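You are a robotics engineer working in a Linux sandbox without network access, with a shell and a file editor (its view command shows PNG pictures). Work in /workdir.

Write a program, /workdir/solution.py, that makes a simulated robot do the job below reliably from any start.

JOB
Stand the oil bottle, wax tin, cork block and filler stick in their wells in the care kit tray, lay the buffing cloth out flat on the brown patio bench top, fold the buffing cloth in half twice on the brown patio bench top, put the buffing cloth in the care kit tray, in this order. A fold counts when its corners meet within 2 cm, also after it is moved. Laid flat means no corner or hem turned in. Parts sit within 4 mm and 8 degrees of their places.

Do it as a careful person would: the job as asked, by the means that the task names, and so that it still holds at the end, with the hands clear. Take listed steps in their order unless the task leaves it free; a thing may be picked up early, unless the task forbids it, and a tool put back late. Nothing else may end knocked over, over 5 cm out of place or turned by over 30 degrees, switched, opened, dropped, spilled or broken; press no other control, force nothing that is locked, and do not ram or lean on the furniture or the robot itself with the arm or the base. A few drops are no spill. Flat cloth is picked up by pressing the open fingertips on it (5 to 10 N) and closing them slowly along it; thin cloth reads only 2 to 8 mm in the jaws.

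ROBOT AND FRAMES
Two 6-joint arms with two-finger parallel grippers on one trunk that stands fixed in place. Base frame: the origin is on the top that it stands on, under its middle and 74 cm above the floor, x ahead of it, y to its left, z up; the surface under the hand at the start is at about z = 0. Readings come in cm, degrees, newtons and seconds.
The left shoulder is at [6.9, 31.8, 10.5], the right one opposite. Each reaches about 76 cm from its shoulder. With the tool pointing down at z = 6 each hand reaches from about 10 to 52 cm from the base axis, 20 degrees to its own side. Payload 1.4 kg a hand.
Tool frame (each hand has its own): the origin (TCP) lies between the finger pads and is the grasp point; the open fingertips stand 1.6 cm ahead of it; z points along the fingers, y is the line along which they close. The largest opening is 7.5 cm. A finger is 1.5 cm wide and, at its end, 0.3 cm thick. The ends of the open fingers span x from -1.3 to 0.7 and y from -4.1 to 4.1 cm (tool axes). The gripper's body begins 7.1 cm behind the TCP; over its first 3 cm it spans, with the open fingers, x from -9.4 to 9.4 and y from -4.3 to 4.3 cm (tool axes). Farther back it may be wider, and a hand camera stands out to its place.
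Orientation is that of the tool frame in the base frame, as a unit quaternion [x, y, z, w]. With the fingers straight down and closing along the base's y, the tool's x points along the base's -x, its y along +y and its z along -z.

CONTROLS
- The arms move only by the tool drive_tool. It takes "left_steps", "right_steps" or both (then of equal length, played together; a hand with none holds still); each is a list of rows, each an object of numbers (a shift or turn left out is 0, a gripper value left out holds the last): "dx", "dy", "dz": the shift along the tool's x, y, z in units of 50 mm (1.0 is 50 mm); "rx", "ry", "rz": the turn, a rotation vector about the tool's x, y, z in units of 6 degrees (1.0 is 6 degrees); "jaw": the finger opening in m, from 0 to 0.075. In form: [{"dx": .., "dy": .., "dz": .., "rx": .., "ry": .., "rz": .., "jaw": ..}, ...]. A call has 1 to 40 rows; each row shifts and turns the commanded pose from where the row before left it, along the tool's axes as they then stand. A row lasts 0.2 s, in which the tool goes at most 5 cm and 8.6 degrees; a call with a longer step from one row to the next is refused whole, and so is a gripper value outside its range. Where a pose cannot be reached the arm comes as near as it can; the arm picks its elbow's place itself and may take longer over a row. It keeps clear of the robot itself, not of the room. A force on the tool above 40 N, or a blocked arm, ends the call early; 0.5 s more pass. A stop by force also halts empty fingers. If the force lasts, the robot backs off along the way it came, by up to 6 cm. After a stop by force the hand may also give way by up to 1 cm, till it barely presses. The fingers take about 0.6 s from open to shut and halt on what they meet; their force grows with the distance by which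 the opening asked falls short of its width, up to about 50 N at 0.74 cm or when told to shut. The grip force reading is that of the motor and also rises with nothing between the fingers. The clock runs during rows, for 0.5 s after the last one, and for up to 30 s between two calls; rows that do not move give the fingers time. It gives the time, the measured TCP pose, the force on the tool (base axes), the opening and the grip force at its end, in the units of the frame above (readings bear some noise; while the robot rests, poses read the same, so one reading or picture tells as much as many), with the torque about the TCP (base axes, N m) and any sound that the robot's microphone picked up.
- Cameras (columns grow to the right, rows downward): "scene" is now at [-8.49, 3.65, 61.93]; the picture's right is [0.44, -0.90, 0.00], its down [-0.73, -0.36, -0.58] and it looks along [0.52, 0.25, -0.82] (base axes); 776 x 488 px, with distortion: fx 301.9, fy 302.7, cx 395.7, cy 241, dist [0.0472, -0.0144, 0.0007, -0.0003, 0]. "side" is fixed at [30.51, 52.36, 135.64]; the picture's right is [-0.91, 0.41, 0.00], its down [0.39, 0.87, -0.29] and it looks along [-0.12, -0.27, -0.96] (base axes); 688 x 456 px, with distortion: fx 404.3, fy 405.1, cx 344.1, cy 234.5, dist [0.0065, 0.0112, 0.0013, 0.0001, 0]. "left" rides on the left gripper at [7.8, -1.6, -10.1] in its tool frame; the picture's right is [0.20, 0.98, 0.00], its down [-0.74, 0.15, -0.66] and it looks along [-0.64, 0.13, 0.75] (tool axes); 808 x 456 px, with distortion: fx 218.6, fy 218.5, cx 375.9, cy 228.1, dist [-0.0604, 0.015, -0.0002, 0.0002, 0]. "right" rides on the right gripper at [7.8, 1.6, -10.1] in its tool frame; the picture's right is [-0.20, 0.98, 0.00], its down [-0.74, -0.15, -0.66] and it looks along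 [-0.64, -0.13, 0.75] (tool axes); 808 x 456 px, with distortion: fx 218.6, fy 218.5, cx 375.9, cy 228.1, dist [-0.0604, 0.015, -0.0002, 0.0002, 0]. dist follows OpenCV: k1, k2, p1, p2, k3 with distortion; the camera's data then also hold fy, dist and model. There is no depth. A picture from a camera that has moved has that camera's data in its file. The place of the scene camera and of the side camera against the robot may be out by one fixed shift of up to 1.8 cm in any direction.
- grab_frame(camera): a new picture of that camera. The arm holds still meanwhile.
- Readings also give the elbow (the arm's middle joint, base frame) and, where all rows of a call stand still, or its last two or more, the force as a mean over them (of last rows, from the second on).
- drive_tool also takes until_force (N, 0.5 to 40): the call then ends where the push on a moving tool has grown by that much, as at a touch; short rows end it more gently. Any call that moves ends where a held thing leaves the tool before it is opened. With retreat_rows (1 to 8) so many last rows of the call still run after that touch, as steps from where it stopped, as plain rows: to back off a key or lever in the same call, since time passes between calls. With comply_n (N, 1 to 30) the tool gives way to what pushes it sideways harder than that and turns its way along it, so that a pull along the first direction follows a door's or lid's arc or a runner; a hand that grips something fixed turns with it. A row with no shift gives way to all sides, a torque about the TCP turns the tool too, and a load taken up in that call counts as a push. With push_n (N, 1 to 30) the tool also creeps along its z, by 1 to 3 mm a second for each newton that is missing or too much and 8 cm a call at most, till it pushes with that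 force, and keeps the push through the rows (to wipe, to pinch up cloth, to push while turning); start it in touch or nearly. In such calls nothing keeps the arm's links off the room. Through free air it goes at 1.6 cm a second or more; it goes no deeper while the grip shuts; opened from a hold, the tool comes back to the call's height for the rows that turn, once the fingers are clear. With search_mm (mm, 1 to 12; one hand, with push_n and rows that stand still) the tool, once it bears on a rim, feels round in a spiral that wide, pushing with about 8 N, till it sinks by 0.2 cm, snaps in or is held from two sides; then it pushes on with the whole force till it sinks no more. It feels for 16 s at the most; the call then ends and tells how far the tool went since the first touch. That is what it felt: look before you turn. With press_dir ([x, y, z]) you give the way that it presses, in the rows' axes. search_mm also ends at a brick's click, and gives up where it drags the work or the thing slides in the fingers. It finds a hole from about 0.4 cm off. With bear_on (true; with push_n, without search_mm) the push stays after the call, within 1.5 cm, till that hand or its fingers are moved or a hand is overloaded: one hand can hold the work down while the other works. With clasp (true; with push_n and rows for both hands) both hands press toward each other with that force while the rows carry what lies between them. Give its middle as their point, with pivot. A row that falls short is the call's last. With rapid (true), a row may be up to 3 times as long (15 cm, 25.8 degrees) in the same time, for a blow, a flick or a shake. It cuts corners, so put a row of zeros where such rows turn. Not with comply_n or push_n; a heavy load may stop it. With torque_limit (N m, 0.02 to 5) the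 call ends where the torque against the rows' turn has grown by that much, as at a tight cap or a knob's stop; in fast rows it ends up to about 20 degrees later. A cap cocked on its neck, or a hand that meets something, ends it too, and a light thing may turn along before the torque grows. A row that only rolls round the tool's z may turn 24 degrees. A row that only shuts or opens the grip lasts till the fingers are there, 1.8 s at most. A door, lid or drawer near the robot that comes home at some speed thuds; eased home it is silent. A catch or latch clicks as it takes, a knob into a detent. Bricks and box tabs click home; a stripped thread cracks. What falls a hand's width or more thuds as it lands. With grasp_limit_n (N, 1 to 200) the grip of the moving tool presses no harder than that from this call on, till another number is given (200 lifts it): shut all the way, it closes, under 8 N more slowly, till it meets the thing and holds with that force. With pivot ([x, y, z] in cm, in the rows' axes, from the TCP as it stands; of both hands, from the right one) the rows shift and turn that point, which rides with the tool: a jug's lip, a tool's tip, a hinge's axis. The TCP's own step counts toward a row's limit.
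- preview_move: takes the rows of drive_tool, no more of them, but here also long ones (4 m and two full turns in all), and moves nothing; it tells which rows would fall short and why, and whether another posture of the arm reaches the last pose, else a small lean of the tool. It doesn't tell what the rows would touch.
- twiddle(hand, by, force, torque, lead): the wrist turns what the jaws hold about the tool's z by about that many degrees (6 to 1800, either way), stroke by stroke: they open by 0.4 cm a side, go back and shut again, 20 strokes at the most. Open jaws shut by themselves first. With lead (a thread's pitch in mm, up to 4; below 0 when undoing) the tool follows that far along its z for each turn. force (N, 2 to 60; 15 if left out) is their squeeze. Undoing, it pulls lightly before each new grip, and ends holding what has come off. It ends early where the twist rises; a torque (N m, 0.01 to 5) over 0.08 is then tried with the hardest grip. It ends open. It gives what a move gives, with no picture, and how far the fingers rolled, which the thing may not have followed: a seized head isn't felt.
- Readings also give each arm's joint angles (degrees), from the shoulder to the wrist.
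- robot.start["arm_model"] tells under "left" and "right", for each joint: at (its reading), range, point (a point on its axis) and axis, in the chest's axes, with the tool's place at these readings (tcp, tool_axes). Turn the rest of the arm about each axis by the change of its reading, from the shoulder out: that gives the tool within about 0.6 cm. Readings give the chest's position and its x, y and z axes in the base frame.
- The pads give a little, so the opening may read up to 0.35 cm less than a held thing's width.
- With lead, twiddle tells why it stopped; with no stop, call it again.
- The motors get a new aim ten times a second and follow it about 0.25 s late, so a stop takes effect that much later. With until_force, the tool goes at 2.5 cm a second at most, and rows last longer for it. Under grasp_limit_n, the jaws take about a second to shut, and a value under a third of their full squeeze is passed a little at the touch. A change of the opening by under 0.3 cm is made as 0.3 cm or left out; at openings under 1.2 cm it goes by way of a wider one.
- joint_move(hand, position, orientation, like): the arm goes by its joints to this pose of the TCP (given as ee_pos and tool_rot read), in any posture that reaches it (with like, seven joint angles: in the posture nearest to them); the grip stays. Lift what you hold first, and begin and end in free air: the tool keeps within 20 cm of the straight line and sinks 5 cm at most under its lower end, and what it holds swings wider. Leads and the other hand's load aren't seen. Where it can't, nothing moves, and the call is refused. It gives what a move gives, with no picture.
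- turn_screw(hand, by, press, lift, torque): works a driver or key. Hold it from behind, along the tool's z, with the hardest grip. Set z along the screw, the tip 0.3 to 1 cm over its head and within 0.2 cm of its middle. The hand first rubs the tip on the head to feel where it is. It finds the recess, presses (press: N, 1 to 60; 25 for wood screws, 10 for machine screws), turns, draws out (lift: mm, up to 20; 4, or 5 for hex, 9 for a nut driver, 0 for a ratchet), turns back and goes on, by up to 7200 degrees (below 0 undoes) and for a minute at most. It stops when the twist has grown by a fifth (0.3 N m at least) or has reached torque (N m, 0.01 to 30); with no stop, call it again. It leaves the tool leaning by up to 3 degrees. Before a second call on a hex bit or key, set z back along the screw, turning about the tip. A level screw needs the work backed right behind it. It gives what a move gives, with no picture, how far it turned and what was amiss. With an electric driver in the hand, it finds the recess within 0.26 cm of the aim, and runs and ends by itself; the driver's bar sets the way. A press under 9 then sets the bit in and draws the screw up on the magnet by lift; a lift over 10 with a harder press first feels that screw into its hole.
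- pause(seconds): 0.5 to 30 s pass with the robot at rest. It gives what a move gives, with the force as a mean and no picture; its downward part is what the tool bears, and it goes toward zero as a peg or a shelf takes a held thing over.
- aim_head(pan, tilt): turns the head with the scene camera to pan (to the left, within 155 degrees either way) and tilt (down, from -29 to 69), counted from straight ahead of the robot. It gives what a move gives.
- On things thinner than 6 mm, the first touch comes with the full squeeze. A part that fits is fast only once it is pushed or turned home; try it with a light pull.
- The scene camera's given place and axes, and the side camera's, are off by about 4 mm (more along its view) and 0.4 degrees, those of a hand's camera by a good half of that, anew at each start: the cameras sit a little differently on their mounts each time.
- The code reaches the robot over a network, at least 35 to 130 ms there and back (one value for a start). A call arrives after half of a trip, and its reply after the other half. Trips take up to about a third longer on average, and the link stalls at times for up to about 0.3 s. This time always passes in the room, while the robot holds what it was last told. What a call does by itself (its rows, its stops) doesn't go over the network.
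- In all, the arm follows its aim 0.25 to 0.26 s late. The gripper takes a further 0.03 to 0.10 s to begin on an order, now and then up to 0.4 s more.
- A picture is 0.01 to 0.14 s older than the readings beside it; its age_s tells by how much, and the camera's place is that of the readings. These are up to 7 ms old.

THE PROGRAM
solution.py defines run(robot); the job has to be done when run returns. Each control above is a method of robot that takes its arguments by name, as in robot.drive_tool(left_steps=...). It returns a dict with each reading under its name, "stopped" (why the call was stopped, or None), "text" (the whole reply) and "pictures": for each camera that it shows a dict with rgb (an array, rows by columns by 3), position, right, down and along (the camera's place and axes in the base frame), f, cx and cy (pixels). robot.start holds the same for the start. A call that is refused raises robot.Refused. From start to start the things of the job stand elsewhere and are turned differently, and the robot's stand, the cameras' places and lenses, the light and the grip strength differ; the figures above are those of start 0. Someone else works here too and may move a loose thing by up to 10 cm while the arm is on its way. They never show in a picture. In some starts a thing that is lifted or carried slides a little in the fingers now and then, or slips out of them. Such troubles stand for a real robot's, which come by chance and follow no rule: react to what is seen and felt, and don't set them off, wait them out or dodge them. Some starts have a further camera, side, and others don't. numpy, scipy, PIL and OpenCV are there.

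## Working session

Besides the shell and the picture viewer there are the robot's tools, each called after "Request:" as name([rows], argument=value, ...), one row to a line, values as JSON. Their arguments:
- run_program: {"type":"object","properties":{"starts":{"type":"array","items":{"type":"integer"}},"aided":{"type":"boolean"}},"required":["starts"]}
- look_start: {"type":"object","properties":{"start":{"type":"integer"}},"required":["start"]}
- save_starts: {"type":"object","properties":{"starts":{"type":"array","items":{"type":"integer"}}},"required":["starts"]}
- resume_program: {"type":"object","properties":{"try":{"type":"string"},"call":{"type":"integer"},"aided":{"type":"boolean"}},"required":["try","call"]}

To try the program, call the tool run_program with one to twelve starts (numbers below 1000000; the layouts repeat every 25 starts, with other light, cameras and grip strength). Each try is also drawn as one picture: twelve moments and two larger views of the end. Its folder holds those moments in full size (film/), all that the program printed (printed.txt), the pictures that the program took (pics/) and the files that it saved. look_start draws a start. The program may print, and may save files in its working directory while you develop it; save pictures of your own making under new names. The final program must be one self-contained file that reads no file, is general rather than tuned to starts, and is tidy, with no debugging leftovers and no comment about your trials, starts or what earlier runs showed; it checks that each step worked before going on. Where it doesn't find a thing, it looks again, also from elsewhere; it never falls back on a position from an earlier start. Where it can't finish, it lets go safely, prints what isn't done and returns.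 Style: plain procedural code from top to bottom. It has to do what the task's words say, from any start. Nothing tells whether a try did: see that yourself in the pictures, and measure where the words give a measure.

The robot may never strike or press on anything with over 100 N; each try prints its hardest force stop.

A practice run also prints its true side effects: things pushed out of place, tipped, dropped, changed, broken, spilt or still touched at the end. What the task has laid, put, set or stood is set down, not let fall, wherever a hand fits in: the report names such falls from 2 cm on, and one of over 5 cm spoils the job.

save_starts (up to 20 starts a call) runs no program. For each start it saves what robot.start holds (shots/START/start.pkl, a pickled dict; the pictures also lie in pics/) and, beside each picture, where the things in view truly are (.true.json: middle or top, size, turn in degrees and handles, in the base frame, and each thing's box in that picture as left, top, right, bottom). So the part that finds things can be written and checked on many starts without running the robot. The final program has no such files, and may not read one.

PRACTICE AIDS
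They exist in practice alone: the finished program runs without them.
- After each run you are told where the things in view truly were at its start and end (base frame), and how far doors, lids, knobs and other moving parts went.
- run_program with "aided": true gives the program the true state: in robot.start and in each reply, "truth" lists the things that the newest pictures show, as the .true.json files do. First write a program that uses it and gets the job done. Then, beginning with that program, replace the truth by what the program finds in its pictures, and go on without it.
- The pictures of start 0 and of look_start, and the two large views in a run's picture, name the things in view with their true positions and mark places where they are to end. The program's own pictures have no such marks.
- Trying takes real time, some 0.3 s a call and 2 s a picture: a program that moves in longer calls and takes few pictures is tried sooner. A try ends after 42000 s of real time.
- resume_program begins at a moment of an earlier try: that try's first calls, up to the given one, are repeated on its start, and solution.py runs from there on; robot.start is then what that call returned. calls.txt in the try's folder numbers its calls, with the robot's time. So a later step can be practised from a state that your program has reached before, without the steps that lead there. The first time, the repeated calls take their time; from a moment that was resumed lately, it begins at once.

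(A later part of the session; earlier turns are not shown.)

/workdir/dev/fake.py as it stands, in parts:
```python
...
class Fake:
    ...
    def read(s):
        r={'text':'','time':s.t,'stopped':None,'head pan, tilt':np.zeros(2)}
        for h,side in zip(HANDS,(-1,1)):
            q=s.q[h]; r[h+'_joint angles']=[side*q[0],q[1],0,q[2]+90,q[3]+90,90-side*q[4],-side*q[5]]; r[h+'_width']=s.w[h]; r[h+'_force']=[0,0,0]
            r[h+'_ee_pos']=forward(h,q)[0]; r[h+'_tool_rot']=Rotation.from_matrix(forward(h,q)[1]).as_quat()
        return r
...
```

```bash
cd /workdir/dev; python3 sum2.py 221 | cut -c1-520; for f in ../runs/221_*/log.txt; do echo == $f; grep -E "^ROT|stagger|overhang|^place|TROUBLE|FAILED|Error" $f | cut -c1-190; done
```

```text
== 221_start205 parts@296.7 0.2 0.3 OUT 0.31 IN 0.44 OUT 0.34 IN 0.92(g0=1.0,s2.9) turned0.95(g0=2.9,s-3.0) turned0.95(g0=2.8,s-3.2) IN 0.98(g2=1.7,s-0.7) turned0.95(g0=1.1,s-1.3) IN !<there is no free way for the hand> 0.95(g0=1.1,s-1.3) IN !<there is no free way for the hand> 0.95(g0=1.1,s-1.4) IN 0.97(g0=0.9,s-0.1)     if name=='flat' and job.reading['time']>LIMIT[0]: log(s); raise KeyError('time') KeyError: 'time'
== 221_start215 parts@293.6 0.23 0.33 IN 0.54 OUT 0.8 IN 0.8 OUT 0.85 IN 0.93(g3=0.5,s1.7) turned0.81 turned0.75 IN 0.85 turned0.92(g3=1.8,s0.1) IN 0.97(g0=1.2,s0.7) 0.97(g0=1.2,s0.7) 0.98(g0=0.9,s-0.2) moved0.9 !<the cloth isn't held by its middle> 0.67     if name=='flat' and job.reading['time']>LIMIT[0]: log(s); raise KeyError('time') KeyError: 'time'
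== 221_start220 parts@241.2 0.2 0.27 OUT 0.83 IN 0.99(g3=0.5,s0.4) 0.99(g0=0.6,s0.3) FOLD[276]0.4/0.7 FOLD[284]0.5/0.7 FOLD[354]1.0 STOW[356]1.0 STOW[364]1.0 STOW[372]0.9 STOW[380]0.8 STOW[388]0.9 STOW[396]0.8 STOW[404]0.8 STOW[414]0.7     raise KeyError('done') KeyError: 'done'
== 221_start221 parts@335.9 0.24 0.33 IN 0.67 OUT 0.92(g1=3.9,s3.6) 0.95(g2=1.1,s2.9) IN 0.91(g0=0.7,s2.1) turned0.87 IN 0.92(g2=0.7,s-0.9) turned0.8 turned0.69 IN 0.99(g3=1.0,s0.3) 0.99(g3=1.0,s0.5) 1.0(g3=0.9,s0.2) !<the cloth isn't held by its middle> 0.65     if name=='flat' and job.reading['time']>LIMIT[0]: log(s); raise KeyError('time') KeyError: 'time'
== 221_start222 parts@279.5 0.21 0.25 IN 0.59 OUT 0.94(g2=2.6,s2.2) IN 0.94(g0=0.8,s1.3) turned0.89 IN 0.92(g2=0.6,s-0.9) turned0.8 turned0.78 IN 0.99(g0=0.6,s0.4) 0.99(g0=0.7,s0.4) FOLD[398]0.3/0.3 FOLD[406]0.3/0.3 FOLD[469]4.0 !<the fold has come out askew> 0.28     if name=='flat' and job.reading['time']>LIMIT[0]: log(s); raise KeyError('time') KeyError: 'time'
== 221_start224 parts@352.6 0.24 0.37 OUT 0.81 IN 0.96(g1=2.4,s2.5) turned0.94(g0=3.7,s-1.8) IN 0.97(g0=1.5,s-0.9) turned0.82 turned0.72 IN 0.85 turned0.87 IN 0.85 turned0.84 turned0.76 IN 0.98(g1=1.0,s1.0)     if name=='flat' and job.reading['time']>LIMIT[0]: log(s); raise KeyError('time') KeyError: 'time'
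== 221_start228 !<the wax tin isn't where it was> parts@307.9 0.24 0.3 IN 0.5 OUT 0.78 IN 0.72 OUT 0.91(g1=2.7,s4.2) IN 0.93(g1=2.0,s3.4) turned0.91(g0=2.3,s-1.3) turned0.87 IN 0.96(g0=2.1,s1.7) 0.99(g1=1.3,s1.0) 0.99(g0=0.8,s0.1) FOLD[431]0.6/0.6 FOLD[439]0.5/0.7 FOLD[502]1.4 STOW[504]1.4 STOW[512]1.5 STOW[520]1.5 STOW[528]1.5 STOW[536]1.4 STOW[544]1.4 STOW[552]1.1 STOW[562]0.9     raise KeyError('done') KeyError: 'done'
== 221_start232 parts@287.6 0.25 0.32 OUT 0.42 IN 0.97(g0=0.7,s0.7) 0.97(g0=0.7,s0.5) 0.98(g0=0.5,s-0.2) FOLD[309]0.3/0.6 FOLD[317]0.2/0.5 FOLD[380]0.9 STOW[382]0.9 STOW[390]0.9 STOW[398]0.9 STOW[406]0.9 STOW[414]0.9 STOW[422]1.0 STOW[430]2.7 STOW[440]2.7     raise KeyError('done') KeyError: 'done'
== 221_start238 parts@284.9 0.2 0.26 OUT 0.72 IN 0.99(g2=0.7,s-0.3) turned0.92(g1=1.3,s-1.5) turned0.88 IN 0.97(g2=1.1,s-1.1) 0.97(g2=1.1,s-1.1) 0.97(g2=1.5,s-0.8) 0.99(g0=0.5,s0.4) FOLD[378]0.6/2.1 FOLD[386]0.6/2.1 FOLD[449]0.9 STOW[451]0.9 STOW[459]0.9 STOW[467]0.9 STOW[475]0.8 STOW[483]0.9 STOW[491]0.7 STOW[499]2.0 STOW[509]2.7     raise KeyError('done') KeyError: 'done'
== 221_start240 parts@280.0 0.23 0.28 IN 0.42 OUT 0.74 IN 0.85 turned0.87 turned0.86 IN 0.97(g0=0.7,s-0.6) 0.98(g0=0.7,s-0.6) 0.98(g0=0.6,s-0.3) FOLD[376]0.4/1.0 FOLD[384]0.4/0.9 FOLD[392]0.4/1.0 FOLD[455]1.3 STOW[457]1.3 STOW[465]1.3 STOW[473]1.1 STOW[481]1.1 STOW[489]1.0 STOW[497]1.0 STOW[505]1.3 STOW[515]1.2     raise KeyError('done') KeyError: 'done'
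== 221_start242 !<the wax tin isn't where it was> parts@273.9 0.25 0.27 IN 0.45 OUT 0.89 IN 0.94(g0=0.9,s1.9) turned0.83 turned0.74 IN 0.91(g1=2.9,s1.1) turned0.95(g0=2.4,s0.4) IN 0.96(g3=1.2,s1.0) 0.96(g3=1.1,s0.8) 0.96(g3=1.1,s0.2) FOLD[407]0.6/0.7 FOLD[415]0.6/0.7 FOLD[503]1.4 STOW[505]1.4 STOW[513]1.4 STOW[521]1.4 STOW[529]1.4 STOW[537]1.3 STOW[545]1.4 STOW[553]1.3 STOW[563]1.2     raise KeyError('done') KeyError: 'done'
== 221_start243 parts@279.9 0.21 0.28 OUT 0.63 IN !<the fingers don't get hold of the cloth> !<a hand didn't get to its place> 0.66 IN 0.97(g3=0.7,s1.2) 0.98(g3=0.8,s1.1) 0.99(g3=0.7,s0.7) 0.99(g2=0.6,s-0.1) !<the cloth isn't held by its middle> 0.68 OUT 0.96(g0=0.7,s-0.2) 0.96(g0=0.7,s-0.2) 0.96(g0=0.9,s-0.2) 0.96(g0=0.9,s-0.1) 0.96(g0=1.0,s-0.1) IN 0.99(g3=0.8,s0.4) 0.99(g3=0.8,s0.4)     if name=='flat' and job.reading['time']>LIMIT[0]: log(s); raise KeyError('time') KeyError: 'time'
== ../runs/221_start205/log.txt
TROUBLE there is no free way for the hand
TROUBLE there is no free way for the hand
FAILED Traceback (most recent call last):
    if name=='flat' and job.reading['time']>LIMIT[0]: log(s); raise KeyError('time')
KeyError: 'time'
== ../runs/221_start215/log.txt
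TROUBLE the cloth isn't held by its middle
FAILED Traceback (most recent call last):
    if name=='flat' and job.reading['time']>LIMIT[0]: log(s); raise KeyError('time')
KeyError: 'time'
== ../runs/221_start220/log.txt
  overhang 3.67 3.0
ROT flip want None got -7 mid [ 46.4 -20.8] MAX 1.0 rel [ 0.1 -0.4  0.2] [-0.7 -0.6  0.3] [-0.4 -0.2  0.7] t 658.9
place [ 28.73 -24.25]
ROT shift want None got 0 mid [ 30.2 -24. ] MAX 1.0 rel [ 0.  -0.4  0.2] [-0.7 -0.6  0.2] [-0.4 -0.2  0.7] t 678.5
ROT F11 want -84 got -81 mid [ 29.5 -24.1] MAX 0.9 rel [ 0.1 -0.4  0.2] [-0.5 -0.6  0.2] [-0.2 -0.3  0.8] t 698.4
ROT F17 want 87 got 80 mid [ 28.2 -24.3] MAX 0.8 rel [ 0.  -0.3  0.2] [-0.5 -0.5  0.3] [-0.2 -0.1  0.8] t 718.6
ROT F7 want -83 got -80 mid [ 27.7 -24.6] MAX 0.9 rel [ 0.1 -0.4  0.2] [-0.3 -0.5  0.3] [-0.1 -0.3  0.8] t 738.5
ROT F11 want 87 got 83 mid [ 26.7 -24.5] MAX 0.8 rel [ 0.1 -0.4  0.2] [-0.4 -0.5  0.2] [-0.1 -0.2  0.8] t 758.8
ROT F17 want -86 got -83 mid [ 25.9 -24.8] MAX 0.8 rel [ 0.2 -0.4  0.2] [-0.2 -0.5  0.3] [-0.  -0.2  0.8] t 778.8
  stagger 1 0.2 0.5 gap 0.5 False
ROT pat want None got 0 mid [ 25.8 -24.9] MAX 0.7 rel [ 0.2 -0.3  0.1] [-0.2 -0.5  0.2] [-0.  -0.2  0.7] t 799.5
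  stagger 1 0.0 0.3 gap 0.5 False
FAILED Traceback (most recent call last):
    raise KeyError('done')
KeyError: 'done'
== ../runs/221_start221/log.txt
TROUBLE the cloth isn't held by its middle
FAILED Traceback (most recent call last):
    if name=='flat' and job.reading['time']>LIMIT[0]: log(s); raise KeyError('time')
KeyError: 'time'
== ../runs/221_start222/log.txt
  overhang 2.73 3.36
TROUBLE the fold has come out askew
FAILED Traceback (most recent call last):
    if name=='flat' and job.reading['time']>LIMIT[0]: log(s); raise KeyError('time')
KeyError: 'time'
== ../runs/221_start224/log.txt
FAILED Traceback (most recent call last):
    if name=='flat' and job.reading['time']>LIMIT[0]: log(s); raise KeyError('time')
KeyError: 'time'
== ../runs/221_start228/log.txt
TROUBLE the wax tin isn't where it was
  overhang 2.71 3.65
ROT flip want None got 0 mid [ 46.9 -21.7] MAX 1.4 rel [-0.2 -0.   0.2] [ 0.5 -0.1  0.5] [0.8 0.5 1.1] t 986.8
place [ 28.67 -24.25]
ROT shift want None got 0 mid [ 29.6 -23.7] MAX 1.5 rel [-0.1 -0.   0.2] [ 0.5 -0.1  0.5] [0.9 0.5 1.1] t 1006.7
ROT F11 want -90 got -89 mid [ 27.9 -23.1] MAX 1.5 rel [-0.2  0.   0.2] [ 0.5 -0.1  0.5] [0.8 0.6 1.1] t 1026.6
ROT F17 want 89 got 88 mid [ 28.8 -22. ] MAX 1.5 rel [-0.1  0.1  0.2] [0.6 0.  0.4] [0.9 0.6 1. ] t 1047.0
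ROT F7 want -89 got -86 mid [ 27.9 -21.3] MAX 1.4 rel [-0.2  0.   0.2] [ 0.5 -0.1  0.5] [0.7 0.6 1.1] t 1067.1
ROT F11 want 88 got 87 mid [ 28.9 -20.1] MAX 1.4 rel [-0.1 -0.   0.2] [ 0.6 -0.1  0.3] [0.8 0.5 1. ] t 1087.5
ROT F17 want -89 got -81 mid [ 26.2 -19.8] MAX 1.1 rel [-0.1  0.   0.2] [ 0.6 -0.1  0.4] [0.5 0.2 0.9] t 1108.1
  stagger 1 0.0 0.4 gap 0.6 False
ROT pat want None got 0 mid [ 26.2 -19.8] MAX 0.9 rel [-0.1  0.   0.2] [ 0.6 -0.1  0.4] [0.5 0.2 0.7] t 1128.7
  stagger 1 0.0 0.4 gap 0.4 False
FAILED Traceback (most recent call last):
    raise KeyError('done')
KeyError: 'done'
== ../runs/221_start232/log.txt
  overhang 2.67 3.96
ROT flip want None got -1 mid [ 47.3 -21.4] MAX 0.9 rel [-0.2  0.1  0.2] [-0.   0.1  0.9] [ 0.2 -0.6  0.5] t 691.7
place [ 28.98 -24.25]
ROT shift want None got 0 mid [ 29.9 -23.8] MAX 0.9 rel [-0.2  0.1  0.2] [0.  0.  0.8] [ 0.2 -0.6  0.5] t 711.6
ROT F11 want -89 got -85 mid [ 27.6 -22.7] MAX 0.9 rel [-0.2  0.1  0.2] [-0.2 -0.2  0.8] [ 0.2 -0.6  0.5] t 731.5
ROT F17 want 86 got 83 mid [ 28. -22.] MAX 0.9 rel [-0.2  0.1  0.2] [-0.2 -0.1  0.9] [ 0.1 -0.6  0.5] t 751.3
ROT F7 want -87 got -81 mid [ 26.3 -21.2] MAX 0.9 rel [-0.2  0.1  0.2] [-0.4 -0.4  0.7] [ 0.1 -0.5  0.5] t 771.4
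ROT F11 want 84 got 82 mid [ 27.4 -19.6] MAX 1.0 rel [-0.2  0.1  0.2] [-0.4 -0.4  0.8] [ 0.1 -0.6  0.4] t 791.7
ROT F17 want -88 got -69 mid [ 24.3 -19.4] MAX 2.7 rel [-0.2  0.2  0.2] [-1.9 -1.9  0.6] [ 0.2 -0.6  0.3] t 812.5
  stagger 1 1.3 0.0 gap 0.9 False
ROT pat want None got 0 mid [ 24.3 -19.4] MAX 2.7 rel [-0.2  0.1  0.2] [-1.8 -1.9  0.7] [ 0.2 -0.7  0.5] t 833.6
  stagger 1 1.3 0.0 gap 1.0 False
FAILED Traceback (most recent call last):
    raise KeyError('done')
KeyError: 'done'
== ../runs/221_start238/log.txt
  overhang 3.89 2.19
ROT flip want None got 0 mid [ 47.1 -19. ] MAX 0.9 rel [ 0.  -0.3  0.5] [-0.2 -0.6  0.5] [0.1 0.2 0.9] t 854.9
place [ 28.93 -24.25]
ROT shift want None got 0 mid [ 29.9 -24.1] MAX 0.9 rel [ 0.  -0.2  0.4] [-0.1 -0.6  0.4] [0.2 0.2 0.8] t 875.0
ROT F11 want -90 got -84 mid [ 27.1 -22.7] MAX 0.9 rel [ 0.1 -0.3  0.3] [ 0.  -0.7  0.5] [0.2 0.2 0.6] t 895.3
ROT F17 want 84 got 81 mid [ 28.5 -21.1] MAX 0.8 rel [ 0.1 -0.3  0.3] [ 0.1 -0.6  0.5] [0.2 0.1 0.6] t 915.4
ROT F7 want -87 got -81 mid [ 26. -20.] MAX 0.9 rel [-0.  -0.2  0.3] [ 0.  -0.6  0.5] [0.2 0.3 0.6] t 935.7
ROT F11 want 84 got 77 mid [ 27.7 -18. ] MAX 0.7 rel [ 0.  -0.2  0.2] [ 0.3 -0.6  0.4] [0.3 0.1 0.5] t 956.3
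ROT F17 want -83 got -38 mid [ 25.9 -18.7] MAX 2.0 rel [-0.  -0.3  0.3] [ 0.3 -0.6  0.5] [-1.2  0.8  0.7] t 977.0
  stagger 1 0.0 0.8 gap 0.8 False
ROT pat want None got 0 mid [ 25.9 -18.7] MAX 2.7 rel [ 0.1 -0.2  0.4] [ 0.4 -0.5  0.6] [-0.4  2.1  0.6] t 999.5
  stagger 1 0.0 1.0 gap 0.8 False
FAILED Traceback (most recent call last):
    raise KeyError('done')
KeyError: 'done'
== ../runs/221_start240/log.txt
  overhang 2.95 2.98
ROT flip want None got 3 mid [ 44.5 -20.6] MAX 1.3 rel [-0.3 -0.1  0.2] [-0.6 -0.2  0.4] [-0.2  0.8  1. ] t 883.8
place [ 29.13 -24.25]
ROT shift want None got 1 mid [ 29.8 -24. ] MAX 1.3 rel [-0.3 -0.1  0.2] [-0.6 -0.2  0.3] [-0.3  0.8  1. ] t 903.3
ROT F11 want -90 got -86 mid [ 26.9 -23.1] MAX 1.1 rel [-0.2 -0.1  0.2] [-0.6 -0.2  0.3] [-0.5  0.6  0.8] t 923.6
ROT F17 want 82 got 79 mid [ 26.8 -22.7] MAX 1.1 rel [-0.3 -0.   0.2] [-0.7 -0.1  0.3] [-0.4  0.7  0.8] t 943.7
ROT F7 want -87 got -83 mid [ 24.5 -22. ] MAX 1.0 rel [-0.3 -0.1  0.2] [-0.6 -0.2  0.3] [-0.7  0.3  0.7] t 963.6
ROT F11 want 87 got 85 mid [ 25.1 -20.7] MAX 1.0 rel [-0.3 -0.   0.2] [-0.7 -0.1  0.3] [-0.6  0.5  0.7] t 983.9
ROT F17 want -88 got -69 mid [ 21.8 -20.8] MAX 1.3 rel [-0.3 -0.1  0.2] [-0.6 -0.2  0.3] [-1.1  0.1  0.6] t 1004.6
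  stagger 1 0.0 0.0 gap 0.6 False
ROT pat want None got 0 mid [ 21.8 -20.8] MAX 1.2 rel [-0.3  0.   0.2] [-0.7 -0.3  0.3] [-1.   0.1  0.6] t 1026.1
  stagger 1 0.0 0.0 gap 0.6 False
FAILED Traceback (most recent call last):
    raise KeyError('done')
KeyError: 'done'
== ../runs/221_start242/log.txt
TROUBLE the wax tin isn't where it was
  overhang 3.5 4.08
ROT flip want None got -4 mid [ 46.2 -22.1] MAX 1.4 rel [-0.   0.1  0.4] [ 0.5 -0.4  0.6] [ 0.7 -0.1  1.2] t 1003.7
place [ 28.5  -24.25]
ROT shift want None got 0 mid [ 30.  -23.7] MAX 1.4 rel [-0.1  0.1  0.4] [ 0.5 -0.5  0.6] [ 0.6 -0.2  1.2] t 1023.9
ROT F11 want -87 got -85 mid [ 28.9 -23. ] MAX 1.4 rel [-0.1  0.   0.4] [ 0.6 -0.5  0.6] [ 0.6 -0.2  1.2] t 1043.9
ROT F17 want 88 got 87 mid [ 30.  -21.5] MAX 1.4 rel [-0.1  0.1  0.4] [ 0.5 -0.4  0.6] [ 0.6 -0.2  1.2] t 1064.4
ROT F7 want -89 got -86 mid [ 28.5 -20.4] MAX 1.3 rel [-0.1  0.   0.3] [ 0.5 -0.4  0.6] [ 0.4 -0.3  1.2] t 1084.8
ROT F11 want 88 got 87 mid [ 29.9 -18.7] MAX 1.4 rel [-0.1 -0.   0.3] [ 0.5 -0.5  0.6] [ 0.4 -0.4  1.3] t 1105.5
ROT F17 want -89 got -85 mid [ 26.7 -17.5] MAX 1.3 rel [-0.1  0.1  0.3] [ 0.6 -0.4  0.6] [ 0.4 -0.3  1.2] t 1126.2
  stagger 1 0.2 0.6 gap 0.8 False
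ROT pat want None got 0 mid [ 26.7 -17.5] MAX 1.2 rel [0.  0.1 0.2] [ 0.6 -0.3  0.5] [ 0.4 -0.3  1.1] t 1147.3
  stagger 1 0.2 0.5 gap 0.9 False
FAILED Traceback (most recent call last):
    raise KeyError('done')
KeyError: 'done'
== ../runs/221_start243/log.txt
TROUBLE the fingers don't get hold of the cloth
TROUBLE a hand didn't get to its place
TROUBLE the cloth isn't held by its middle
FAILED Traceback (most recent call last):
    if name=='flat' and job.reading['time']>LIMIT[0]: log(s); raise KeyError('time')
KeyError: 'time'
```

```bash
cd /workdir/dev; grep -A30 "^  overhang" ../runs/221_start222/log.txt | grep -E "^#|corner" | cut -c1-200; for f in ../runs/221_*/log.txt ../runs/21[67]_*/log.txt; do echo "== $(echo $f | cut -d/ -f3) $(grep -E "^  centre|^  tent|middle$|^@[0-9]+ fold" $f | sed -E 's/^@[0-9]+ fold.*pairs \[ *([0-9.]+) +([0-9.]+).*/F \1 \2/; s/centre //; s/TROUBLE.*/REJ/' | tr '\n' ' ' | tr -s ' ' | cut -c1-330)"; done
```

```text
# shut   B [ 57.5 -29.4   0.1] rel [0.4 0.  0.1] [-34.   4.   2.] [-33.8   4.1   1.8] MAX 34.7 | held-tip [-3.3 -2.5  0.3] [-3.1 -2.4  0.1] z 1.8 w [4.71, 0.27] 
    edge 13    edge 9    edge 13    edge 10  corner left [-0.22  0.48]
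# lshut  B [ 57.1 -28.4   0.1] rel [0.3 0.2 0.1] [-33.6   3.1   1.8] [-33.5   3.2   1.6] MAX 34.1 | held-tip [-3.2 -2.4  0.2] [-3.1 -2.3 -0. ] z 1.7 w [0.24, 0.27] 
# arc    B [ 53.8 -29.6   0.1] rel [0.4 0.1 0.1] [-17.4   4.3  14.9] [-17.5   4.7  15.1] MAX 23.8 | held-tip [-0.5 -1.6  3.8] [-0.6 -1.2  4. ] z 11.2 w [0.24, 0.27] 
    edge 13    edge 0    edge 13    edge 13  corner left [-0.34 -0.73]
    edge 13    edge 6    edge 13    edge 13  corner right [-1.42  0.48]
# arc    B [ 53.8 -29.6   0.1] rel [0.4 0.1 0.1] [-4.4  3.   9.7] [-4.2  3.5  9.8] MAX 11.3 | held-tip [ 1.9 -1.   3.4] [ 2.1 -0.5  3.5] z 6.4 w [0.24, 0.27] 
    edge 13    edge 13    edge 13    edge 13  corner left [-0.07  0.13]
    edge 13    edge 13    edge 13    edge 13  corner right [0.69 0.34]
# arc    B [ 54.  -29.6   0.1] rel [0.4 0.2 0.1] [-1.   2.4  4.7] [-0.7  3.   4.7] MAX 5.6 | held-tip [ 2.3 -0.9  3.1] [ 2.6 -0.3  3.1] z 1.7 w [0.24, 0.27] 
# swept  B [ 54.  -29.6   0.1] rel [0.4 0.2 0.1] [-0.6  2.   3.6] [-0.3  2.5  3.9] MAX 4.6 | held-tip [ 2.7 -1.3  2. ] [ 3.  -0.8  2.3] z 1.7 w [1.65, 0.27] 
# end    B [ 54.  -29.6   0.1] rel [0.4 0.1 0.1] [-1.  -3.6  0. ] [-0.8 -3.5  0.1] MAX 4.0 | held-tip [ 2.7 -1.  -6.9] [ 2.9 -0.9 -6.8] z 7.0 w [1.65, 1.38] 
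== 221_start205 
== 221_start215  left 14.8 17.7 -0.5 right 15.9 19.5 -0.3 tent [[12.8, 15.8], [14.1, 13.5]] REJ 
== 221_start220  left 17.9 18.5 -0.1 right 16.9 18.1 -0.1 tent [[14.2, 14.2], [13.3, 12.8]] F 0.4 0.7 F 0.5 0.7 F 0.5 0.6 
== 221_start221  left 17.7 18.7 0.1 right 15.9 19.8 -0.3 tent [[14.3, 14.2], [13.6, 11.8]] REJ 
== 221_start222  left 17.7 18.2 -0.2 right 16.0 18.4 -0.2 tent [[13.8, 14.0], [12.8, 12.5]] F 0.3 0.3 F 0.3 0.3 F 0.2 0.4 
== 221_start224 
== 221_start228  left 18.0 19.4 -0.1 right 16.4 19.5 -0.2 tent [[14.8, 14.8], [13.4, 13.3]] F 0.6 0.6 F 0.5 0.7 F 0.3 0.7 
== 221_start232  left 16.8 18.0 0.0 right 16.7 18.5 -0.1 tent [[13.9, 14.2], [12.9, 13.1]] F 0.3 0.6 F 0.2 0.5 F 0.3 0.7 
== 221_start238  left 17.7 18.4 -0.1 right 15.7 19.2 -0.3 tent [[14.5, 14.5], [13.3, 12.8]] F 0.6 2.1 F 0.6 2.1 F 0.4 0.6 
== 221_start240  left 16.8 18.8 -0.3 right 16.2 18.1 -0.1 tent [[13.1, 12.7], [13.4, 12.4]] F 0.4 1. F 0.4 0.9 F 0.4 1. F 0.4 0.4 
== 221_start242  left 17.8 19.2 0.0 right 15.9 19.8 -0.2 tent [[13.8, 14.0], [13.1, 13.2]] F 0.6 0.7 F 0.6 0.7 F 0.4 0.7 
== 221_start243  left 18.1 19.0 -0.1 right 16.9 18.0 -0.2 tent [[15.0, 14.5], [13.4, 11.7]] REJ 
== 216_start197  left 17.2 18.8 -0.2 right 17.0 18.3 -0.2 tent [[14.2, 14.0], [12.8, 12.9]] F 1.5 1.8 F 1.5 1.8 F 1. 1.2 
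== 216_start198  left 17.7 18.3 -0.2 right 16.5 18.5 -0.3 tent [[14.2, 14.2], [13.6, 13.0]] F 0.4 0.6 F 0.4 0.6 F 0.2 0.3 
== 216_start199  left 17.7 18.8 0.2 right 16.9 18.5 -0.1 tent [[14.2, 14.3], [13.7, 12.9]] F 1.1 1.1 F 0.9 1.2 F 0.5 0.5 
== 216_start200  left 17.5 19.0 -0.2 right 17.0 18.9 -0.3 tent [[13.7, 14.0], [13.4, 13.0]] F 0.3 0.8 F 0.2 0.8 F 0.3 0.8 F 0.5 0.6 
== 216_start201  left 17.9 18.2 0.1 right 16.3 18.6 -0.3 tent [[14.3, 14.2], [13.1, 12.8]] F 0.2 0.3 F 0.2 0.2 F 0.2 0.4 
== 216_start202  left 17.5 18.1 -0.1 right 15.8 18.7 -0.2 tent [[14.2, 13.3], [13.4, 12.0]] REJ left 17.6 17.4 0.2 right 16.1 18.3 0.1 tent [[14.1, 13.8], [13.1, 12.3]] F 0.2 0.5 F 0.3 0.4 F 0.4 0.4 F 0.4 0.7 
== 216_start203  left 17.5 19.4 -0.1 right 16.4 17.8 -0.1 tent [[14.2, 14.3], [12.9, 13.4]] F 0.2 0.4 F 0.3 0.4 F 0.2 0.7 left 18.0 19.2 -0.2 right 16.6 18.7 -0.4 tent [[14.8, 15.2], [13.0, 13.4]] F 0.3 0.5 F 0.3 0.5 left 17.7 18.7 0.1 right 16.9 19.0 -0.2 tent [[14.7, 14.6], [13.2, 13.4]] F 0.1 0.3 F 0.2 0.3 
== 216_start204  left 17.8 19.2 0.1 right 16.8 18.5 -0.1 tent [[14.9, 14.8], [13.7, 13.4]] F 0.5 1.2 F 0.5 1.1 F 0.2 0.4 
== 216_start205  left 17.7 18.2 0.1 right 16.1 17.8 -0.4 tent [[13.8, 13.2], [12.7, 12.3]] F 0.4 1.3 F 0.5 1.4 F 0.4 1.4 F 0.2 0.9 left 17.8 18.9 -0.2 right 16.1 18.9 -0.0 tent [[14.4, 14.3], [13.3, 13.2]] F 0.2 1.4 F 0.2 1.4 F 0.9 1. 
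== 216_start206  left 18.0 18.5 0.0 right 16.4 19.2 -0.1 tent [[13.9, 14.4], [13.2, 12.8]] F 0.4 1.3 F 0.5 1.4 F 0.8 1.4 
== 216_start207  left 17.8 18.8 -0.2 right 16.5 18.5 -0.2 tent [[14.6, 14.1], [13.2, 13.0]] F 0.3 0.5 F 0.3 0.5 F 0.4 0.8 
== 216_start208  left 17.9 18.7 0.1 right 16.2 17.9 0.1 tent [[14.6, 14.5], [13.3, 12.7]] F 0.4 0.5 F 0.4 0.6 F 0.4 0.7 
== 217_start209  left 17.1 19.2 -0.1 right 16.9 18.6 -0.1 tent [[13.6, 14.2], [13.6, 13.2]] F 0.3 0.5 F 0.3 0.5 F 0.3 0.5 F 0.3 0.4 
== 217_start210  left 16.7 18.4 -0.2 right 11.4 20.2 -2.4 tent [[13.3, 12.9], [13.9, 12.8]] F 0.3 4.4 F 0.4 4.1 F 0.3 4.1 F 0.3 5.1 left 16.8 18.1 -0.3 right 16.0 19.5 -0.2 tent [[13.1, 13.5], [14.0, 13.0]] F 1.5 2.7 F 1.5 2.8 F 1.5 1.7 
== 217_start211  left 18.2 18.5 -0.1 right 16.2 19.3 -0.2 tent [[14.7, 13.6], [13.1, 13.2]] 
== 217_start212  left 17.3 18.9 -0.2 right 16.6 18.5 -0.4 tent [[13.9, 14.0], [13.1, 12.8]] F 0.2 0.3 F 0.2 0.4 left 17.8 17.9 -0.4 right 16.3 18.5 -0.2 tent [[13.8, 14.2], [13.0, 12.6]] F 0.4 0.5 F 0.5 0.5 F 0.2 0.4 
== 217_start213  left 18.5 18.8 -0.0 right 16.5 18.7 -0.1 tent [[15.1, 14.7], [13.5, 13.1]] F 0.6 1.5 F 0.6 1.4 F 0.3 0.5 
== 217_start214  left 18.3 18.5 0.1 right 15.7 19.4 -0.2 tent [[13.7, 13.7], [13.3, 12.9]] F 0.2 1.3 F 0.2 1.2 F 0.7 0.7 
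== 217_start215  left 17.3 18.2 -0.2 right 15.4 19.4 -0.4 tent [[14.3, 14.1], [12.6, 12.8]] F 1.1 1.4 F 1. 1.4 F 0.7 0.7 left 17.2 18.2 -0.2 right 15.4 19.0 -0.2 tent [[13.8, 13.8], [12.7, 12.9]] F 0.9 1.1 F 0.9 1.1 F 0.4 0.7 
== 217_start216  left 17.2 19.1 -0.4 right 16.5 18.9 -0.4 tent [[14.0, 13.8], [13.0, 13.3]] F 0.6 0.6 F 0.6 0.6 F 0.6 0.6 F 0.4 0.4 
== 217_start217  left 18.5 18.0 0.1 right 17.1 18.3 -0.2 tent [[13.8, 12.4], [13.4, 12.9]] REJ left 17.5 18.1 -0.1 right 16.8 18.6 -0.1 tent [[14.2, 14.0], [13.0, 13.2]] F 0.2 0.6 F 0.2 0.6 F 0.6 2.3 
== 217_start218  left 18.1 19.2 -0.3 right 17.7 17.5 -0.2 tent [[14.6, 14.8], [13.5, 13.1]] F 0.3 0.5 F 0.4 0.4 F 0.2 0.9 
== 217_start219  left 17.1 18.4 0.0 right 14.2 19.8 -0.0 tent [[14.1, 14.2], [13.3, 13.0]] F 0.6 1.2 F 0.5 1.3 
== 217_start220  left 18.7 18.7 0.0 right 17.9 17.2 -0.1 tent [[14.7, 14.7], [13.2, 12.9]] F 0.7 0.7 F 0.7 0.7 F 0.7 0.7 F 0.3 0.5 
```

```bash
cd /workdir/dev; sed -n 72,170p src/72_pinch.py; python3 - <<'EOF'
import glob,re,numpy as np
R=[]
for f in sorted(glob.glob('../runs/221_*/log.txt')+glob.glob('../runs/21[4-7]_*/log.txt')):
    L=open(f).read().splitlines()
    for k,l in enumerate(L):
        if l.startswith('  tent'):
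            t=np.array(eval(l[7:])); pr=[x for x in L[:k] if x.startswith('  press')][-1]; P=[np.array(eval(x)) for x in re.findall(r'array\((\[.*?\])',pr)]
            pi=[x for x in L[:k] if x.startswith('  pinch')][-2:]; O=[np.array(re.search(r'off \[(.*?)\]',x)[1].split(),float) for x in pi]; W=[float(x.split()[-1]) for x in pi]
            if len(P)==2: R.append((t[1,0]-t[1,1],f"{f.split('/')[2]} R {t[1,0]-t[1,1]:+.1f} press {P[1]} off {O[1]} w {W[1]} {pi[1].split('off')[0][13:]}| L {t[0,0]-t[0,1]:+.1f} press {P[0]} off {O[0]} w {W[0]}"))
for r in sorted(R): print(r[1])
EOF
```

```text
    """Press the open fingertips on the cloth at these poses and close them along it, easing off for the last squeeze."""
    press(job, spots, dict.fromkeys(spots, force))
    shut_along(job, spots, force, gathered)
    shut_along(job, spots, 4.0, 0, False)


def holds_cloth(job, hand):
    return 0.165 < width(job, hand) < 3


def let_go(job, hands, opening=PINCH_OPENING, rise=6.0):
    """Open the fingers and lift them off the cloth."""
    set_jaws(job, {hand: [opening] for hand in hands})
    carry(job, {hand: [tip_of(tool(job, hand)) + rise * UP] for hand in hands}, step=2)


def stroke(job, spots, shifts, jaws=None, force=3.0, rise=6.0):
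    """Press the fingertips lightly on the cloth at these poses and slide them along the bench."""
    paths = {}
    for hand, pose in spots.items():
        poses = [pose] + [nearest_pose(job, hand, tip_of(pose) + at_height(share * shifts[hand], 0.1), pose[1], job.q[hand])
                          for share in np.linspace(0.2, 1, 5)]
        last = np.argmin(np.r_[clearance(job, hand, poses[1:], PINCH_OPENING + 0.5), 0] > 0.9)
        paths[hand] = [must_reach(job, hand, poses[min(k, last)]) for k in range(1, 6)]
    follow(job, paths, jaws, dict.fromkeys(paths, [force] * 5))
    carry(job, {hand: [tip_of(tool(job, hand)) + rise * UP] for hand in spots}, step=2)


def hover(job, shape, spots, opening):
    """Take the hands over poses on the cloth, and let their cameras correct their aim by its shape, if that is given."""
    travel(job, {hand: above(pose, 4) for hand, pose in spots.items()}, dict.fromkeys(spots, opening))
    if shape:
        note(job, job.robot.pause(seconds=0.5))
        for hand in spots:
            aim_by_cloth(job, hand, shape)


def take(job, shape, spots, aim=True):
    """Pinch the cloth at these poses; a hand that comes up empty tries again a little further in."""
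    job.failed_spots += [tip_of(pose)[:2] for pose in spots.values()]
    hover(job, shape if aim else None, spots, PINCH_OPENING)
    for attempt in range(1, 4):
        pinch(job, spots)
        spots = {hand: (pose[0] + at_height(0.6 * unit(shape.middle - tip_of(pose)[:2]), 0), pose[1])
                 for hand, pose in spots.items() if not holds_cloth(job, hand)}
        if not spots:
            return
        let_go(job, spots, PINCH_OPENING + 0.4 * attempt, 3.5)
    raise Trouble("the fingers don't get hold of the cloth")


def landing_pose(job, hand, point, yaw):
    """A clear pose with level fingertips on a point, turned from this heading by as little as the arm needs."""
    for turn in sorted(range(-112, 113, 8), key=abs):
        pose = pinch_pose(job, hand, point, yaw + turn)
        if pose:
            return pose
    raise Trouble(f"the {hand} hand can't get down at {np.round(point, 1)}")


def lay_start(landing, way, height, swing=0.0):
    """Where the fingertips wait before they lay the cloth along a way that ends at the landing pose."""
    return tip_of(landing) + at_height(swing * unit(way) - way, height + swing / 4)


def draw_down(job, landings, way, height, swing=0.0, profile=SWOOP):
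    """Draw the hanging cloth down along the bench; a swing back first makes its lower edge land further behind."""
    shares, levels = np.array(profile)
    curve = np.c_[np.outer(shares - 1, way), np.maximum(levels * height, 1.5)]
    lengths = np.r_[0, np.cumsum(np.linalg.norm(np.diff(curve, axis=0), axis=1))]
    marks = np.r_[np.arange(0 if swing else 2, lengths[-1] - 4, 3.9), lengths[-1] - np.array([3.5, 1.6, 0.5, 0])]
    offsets = [at_height(share * swing * unit(way) - way, height + swing / 4) for share in (0.62, 0.24) if swing]
    offsets += list(np.array([np.interp(marks, lengths, values) for values in curve.T]).T)
    paths = {}
    for hand, landing in landings.items():
        start, paths[hand] = tool(job, hand), [job.q[hand]]
        for offset, share in zip(offsets, np.clip((np.arange(len(offsets)) - 1) / (len(offsets) - 4), 0, 1)):
            pose = nearest_pose(job, hand, tip_of(landing) + offset, blend(start, landing, share)[1], paths[hand][-1])
            paths[hand].append(must_reach(job, hand, pose))
    follow(job, {hand: path[1:] for hand, path in paths.items()})


def put_cloth_down(job):
    """After a mishap, lower what the hands may still hold, beside the tray or where they are, and get them clear."""
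    for _ in range(4):
        tips = {hand: tip_of(tool(job, hand)) for hand in HANDS}
        high = {hand: tip for hand, tip in tips.items() if width(job, hand) < 3 and tip[2] > 6}
        try:
            if high:
                middle = np.mean(list(high.values()), axis=0)
                shift = at_height((36, -20) if len(high) == 2 or "right" in high else (30, left_lane(job) - 8), middle[2]) - middle
                shift *= middle[1] < 40
                carry(job, {hand: [tip + shift, at_height(tip + shift, 4)] for hand, tip in high.items()},
                      {hand: attitude(bearing(hand, tip + shift), 20) for hand, tip in high.items()})
            low = [hand for hand in HANDS if width(job, hand) < 3 or tip_of(tool(job, hand))[2] < 3]
            return let_go(job, low) if low else None
        except Trouble:
            pass
    set_jaws(job, {hand: [PINCH_OPENING] for hand in HANDS})
216_start203 R -0.5 press [-0.2  0.1 -0.2] off [-0.4  0.  -0.3] w 0.29  [ 36.8 -33.4] yaw 87 tilt 0 | L -0.1 press [-0.2  0.2  0.2] off [-0.4  0.   0.2] w 0.26
216_start203 R -0.4 press [-0.2  0.  -0.3] off [-0.3 -0.1 -0.2] w 0.29  [ 37.2 -33.7] yaw 85 tilt 0 | L -0.4 press [-0.2 -0.   0.2] off [-0.3  0.2  0.2] w 0.29
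217_start216 R -0.3 press [-0.6 -0.  -0.3] off [-0.6  0.1 -0.3] w 0.26  [ 37.9 -33.2] yaw -269 tilt 0 | L +0.2 press [-0.3  0.2 -0.1] off [-0.2  0.3 -0. ] w 0.29
216_start203 R -0.2 press [-0.2  0.  -0.3] off [-0.2  0.1 -0.3] w 0.22  [ 38.1 -32.8] yaw -268 tilt 0 | L +0.1 press [-0.1  0.   0.1] off [-0.4  0.2  0.2] w 0.26
217_start215 R -0.2 press [-0.5  0.1 -0.3] off [-0.5  0.  -0.2] w 0.2  [ 37.6 -33.6] yaw 90 tilt 0 | L +0.2 press [-0.2  0.1  0. ] off [-0.2  0.4  0. ] w 0.27
217_start215 R -0.2 press [-0.5  0.1 -0.3] off [-0.5  0.1 -0.2] w 0.31  [ 37.3 -33.5] yaw 89 tilt 0 | L +0.0 press [-0.2 -0.3  0.1] off [-0.2 -0.1  0.1] w 0.2
217_start217 R -0.2 press [-0.3  0.1 -0.3] off [-0.2  0.2 -0.3] w 0.23  [ 37.9 -32.5] yaw -267 tilt 0 | L +0.2 press [-0.  -0.1  0.3] off [-0.4  0.2  0.3] w 0.44
221_start232 R -0.2 press [-0.4  0.  -0.4] off [-0.3 -0.  -0.3] w 0.2  [ 38.  -32.5] yaw -263 tilt 0 | L -0.3 press [-0.2 -0.   0.1] off [-0.3  0.2  0.1] w 0.28
216_start197 R -0.1 press [-0.1  0.1 -0.2] off [-0.4  0.1 -0.3] w 0.28  [ 38.1 -33.2] yaw -269 tilt 0 | L +0.2 press [-0.2  0.1  0.1] off [-0.2  0.3  0. ] w 0.21
217_start211 R -0.1 press [-0.1  0.4 -0.2] off [-0.2  0.3 -0.2] w 0.28  [ 37.3 -37.5] yaw 90 tilt 0 | L +1.1 press [-0.2  0.1  0.2] off [0.  0.2 0.3] w 0.25
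221_start242 R -0.1 press [-0.2 -0.1 -0.3] off [-0.3  0.  -0.3] w 0.23  [ 37.8 -30.8] yaw -269 tilt 0 | L -0.2 press [-0.   0.   0.2] off [-0.1  0.2  0.2] w 0.29
221_start228 R +0.1 press [-0.3 -0.1 -0.3] off [-0.2  0.1 -0.3] w 0.23  [ 38.5 -31.4] yaw -266 tilt 0 | L +0.0 press [-0.  -0.1  0.2] off [-0.2  0.1  0.2] w 0.3
216_start205 R +0.1 press [-0.5  0.1 -0.3] off [-0.3  0.1 -0.3] w 0.2  [ 37.6 -33.7] yaw 89 tilt 0 | L +0.1 press [-0.1 -0.   0.2] off [-0.2  0.2  0.2] w 0.2
216_start207 R +0.2 press [-0.2  0.1 -0.3] off [-0.4  0.1 -0.3] w 0.28  [ 38.2 -32.7] yaw 89 tilt 0 | L +0.5 press [-0.3  0.3  0. ] off [-0.2  0.5  0. ] w 0.3
216_start201 R +0.3 press [-0.4  0.1 -0.3] off [-0.4  0.  -0.3] w 0.26  [ 37.9 -31.7] yaw -267 tilt 0 | L +0.1 press [-0.3  0.3  0.1] off [-0.2  0.2  0.2] w 0.26
216_start204 R +0.3 press [-0.1  0.2 -0.3] off [-0.2  0.  -0.3] w 0.22  [ 37.2 -33.8] yaw 90 tilt 0 | L +0.1 press [-0.2  0.1  0.2] off [-0.2  0.2  0.2] w 0.22
217_start212 R +0.3 press [-0.5  0.2 -0.2] off [-0.3  0.2 -0.2] w 0.28  [ 32.2 -38.3] yaw 89 tilt 0 | L -0.1 press [-0.3  0.1  0. ] off [-0.2  0.2 -0.1] w 0.28
217_start220 R +0.3 press [-0.3  0.1 -0.3] off [-0.3 -0.1 -0.3] w 0.27  [ 37.5 -34.3] yaw -263 tilt 0 | L +0.0 press [-0.1  0.  -0.1] off [-0.2  0.2 -0.1] w 0.27
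217_start219 R +0.3 press [-0.5  0.2 -0.3] off [-0.7  0.1 -0.3] w 0.23  [ 38.3 -34.6] yaw -269 tilt 0 | L -0.1 press [-0.2  0.1 -0.1] off [-0.2  0.1 -0. ] w 0.23
221_start222 R +0.3 press [-0.2  0.1 -0.3] off [-0.3 -0.1 -0.3] w 0.21  [ 37.3 -33.3] yaw 89 tilt 0 | L -0.2 press [-0.   0.1  0. ] off [-0.3 -0.   0.1] w 0.21
215_start190 R +0.4 press [-0.6  0.  -0.3] off [-0.6  0.  -0.3] w 0.22  [ 37.6 -33.8] yaw 90 tilt 0 | L +0.0 press [-0.1 -0.   0.1] off [-0.1  0.2  0.1] w 0.22
216_start205 R +0.4 press [-0.6  0.1 -0.4] off [-0.5  0.2 -0.4] w 0.2  [ 33.4 -37.2] yaw 88 tilt 0 | L +0.6 press [-0.2 -0.1  0.3] off [-0.2  0.1  0.3] w 0.2
216_start206 R +0.4 press [-0.2  0.2 -0.3] off [-0.2  0.1 -0.3] w 0.21  [ 38.7 -37.3] yaw -264 tilt 0 | L -0.5 press [-0.1  0.1  0.1] off [-0.2  0.2  0.2] w 0.28
216_start200 R +0.4 press [ 0.1  0.4 -0.3] off [-0.1  0.3 -0.3] w 0.2  [ 38.5 -34.9] yaw -269 tilt 0 | L -0.3 press [-0.2  0.2  0.3] off [-0.3 -0.   0.4] w 0.3
217_start209 R +0.4 press [-0.2  0.  -0.3] off [-0.4  0.  -0.3] w 0.22  [ 38.6 -33.3] yaw -268 tilt 0 | L -0.6 press [0.  0.1 0.2] off [-0.2 -0.   0.1] w 0.27
217_start212 R +0.4 press [-0.3 -0.1 -0.2] off [-0.4  0.1 -0.1] w 0.23  [ 32.1 -38.7] yaw 87 tilt 0 | L -0.4 press [-0.1  0.  -0.1] off [-0.3 -0.1 -0.1] w 0.23
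217_start213 R +0.4 press [-0.3  0.  -0.2] off [-0.5  0.1 -0.3] w 0.21  [ 38.1 -33.2] yaw -269 tilt 0 | L +0.4 press [-0.2  0.2 -0. ] off [-0.2  0.4  0. ] w 0.21
217_start214 R +0.4 press [-0.6  0.2 -0.4] off [-0.7  0.2 -0.3] w 0.28  [ 37.7 -33.8] yaw 90 tilt 0 | L +0.0 press [0.1 0.  0.1] off [-0.1 -0.   0.1] w 0.2
217_start218 R +0.4 press [-0.2  0.  -0.3] off [-0.2  0.2 -0.3] w 0.21  [ 37.9 -32.2] yaw -265 tilt 0 | L -0.2 press [-0.2 -0.1  0. ] off [-0.2  0.   0.1] w 0.21
217_start217 R +0.5 press [-0.2  0.  -0.2] off [-0.2  0.1 -0.3] w 0.23  [ 37.6 -36.2] yaw -265 tilt 0 | L +1.4 press [-0.2 -0.1  0.4] off [-0.3  0.   0.4] w 0.32
221_start220 R +0.5 press [-0.4  0.2 -0.3] off [-0.4  0.2 -0.3] w 0.27  [ 37.8 -33.2] yaw 90 tilt 0 | L +0.0 press [-0.3  0.  -0.1] off [-0.2  0.2 -0. ] w 0.27
221_start238 R +0.5 press [-0.2 -0.2 -0.2] off [-0.3 -0.2 -0.2] w 0.2  [ 37.4 -32.9] yaw 88 tilt 0 | L +0.0 press [-0.2  0.1 -0.1] off [-0.1  0.3  0. ] w 0.23
216_start198 R +0.6 press [-0.4  0.2 -0.3] off [-0.4  0.2 -0.2] w 0.22  [ 36.5 -35.8] yaw -266 tilt 0 | L +0.0 press [-0.1  0.3  0.1] off [-0.3  0.1  0.2] w 0.28
221_start215 R +0.6 press [-0.3  0.2 -0.3] off [-0.5 -0.  -0.3] w 0.2  [ 38.5 -31.5] yaw 89 tilt 0 | L -3.0 press [-0.1  0.2  0. ] off [-0.2  0.2  0.1] w 0.31
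216_start208 R +0.6 press [-0.5  0.1 -0.2] off [-0.5  0.1 -0.2] w 0.22  [ 33.7 -37.7] yaw -269 tilt 0 | L +0.1 press [-0.3  0.2 -0.2] off [-0.3  0.3 -0.1] w 0.22
216_start199 R +0.8 press [-0.6  0.2 -0.3] off [-0.5 -0.  -0.2] w 0.27  [ 35.7 -31.3] yaw -267 tilt 0 | L -0.1 press [-0.1  0.3  0. ] off [-0.3  0.2 -0. ] w 0.27
216_start202 R +0.8 press [-0.5  0.1 -0.3] off [-0.5  0.1 -0.3] w 0.26  [ 35.7 -32.7] yaw 87 tilt 0 | L +0.3 press [ 0.1  0.1 -0.1] off [-0.1 -0.1 -0. ] w 0.22
217_start210 R +1.0 press [-0.2  0.2 -0.2] off [-0.4  0.  -0.2] w 0.2  [ 37.2 -33.2] yaw -270 tilt 0 | L -0.4 press [-0.1 -0.   0. ] off [-0.1 -0.1  0. ] w 0.24
221_start240 R +1.0 press [-0.6  0.1 -0.3] off [-0.7  0.1 -0.3] w 0.21  [ 36.7 -34.3] yaw 87 tilt 0 | L +0.4 press [-0.1  0.1  0.1] off [-0.1  0.3  0.1] w 0.21
217_start210 R +1.1 press [-0.3  0.  -0.2] off [-0.5 -0.  -0.2] w 0.28  [ 39.1 -34.4] yaw 88 tilt 0 | L +0.4 press [-0.3  0.1  0. ] off [-0.3  0.3  0.1] w 0.28
216_start202 R +1.4 press [-0.6  0.3 -0.3] off [-0.5  0.3 -0.3] w 0.22  [ 36.3 -36.4] yaw -267 tilt 0 | L +0.9 press [-0.1  0.3 -0. ] off [-0.2  0.3  0. ] w 0.22
221_start243 R +1.7 press [-0.2  0.1 -0.4] off [-0.3  0.1 -0.4] w 0.27  [ 37.6 -34.1] yaw -267 tilt 0 | L +0.5 press [-0.1 -0.   0. ] off [-0.3  0.1  0. ] w 0.29
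221_start221 R +1.8 press [-0.2 -0.1 -0.3] off [-0.1  0.1 -0.2] w 0.29  [ 37.8 -33.9] yaw -269 tilt 0 | L +0.1 press [-0.1  0.2  0.2] off [-0.2  0.3  0.3] w 0.26
```

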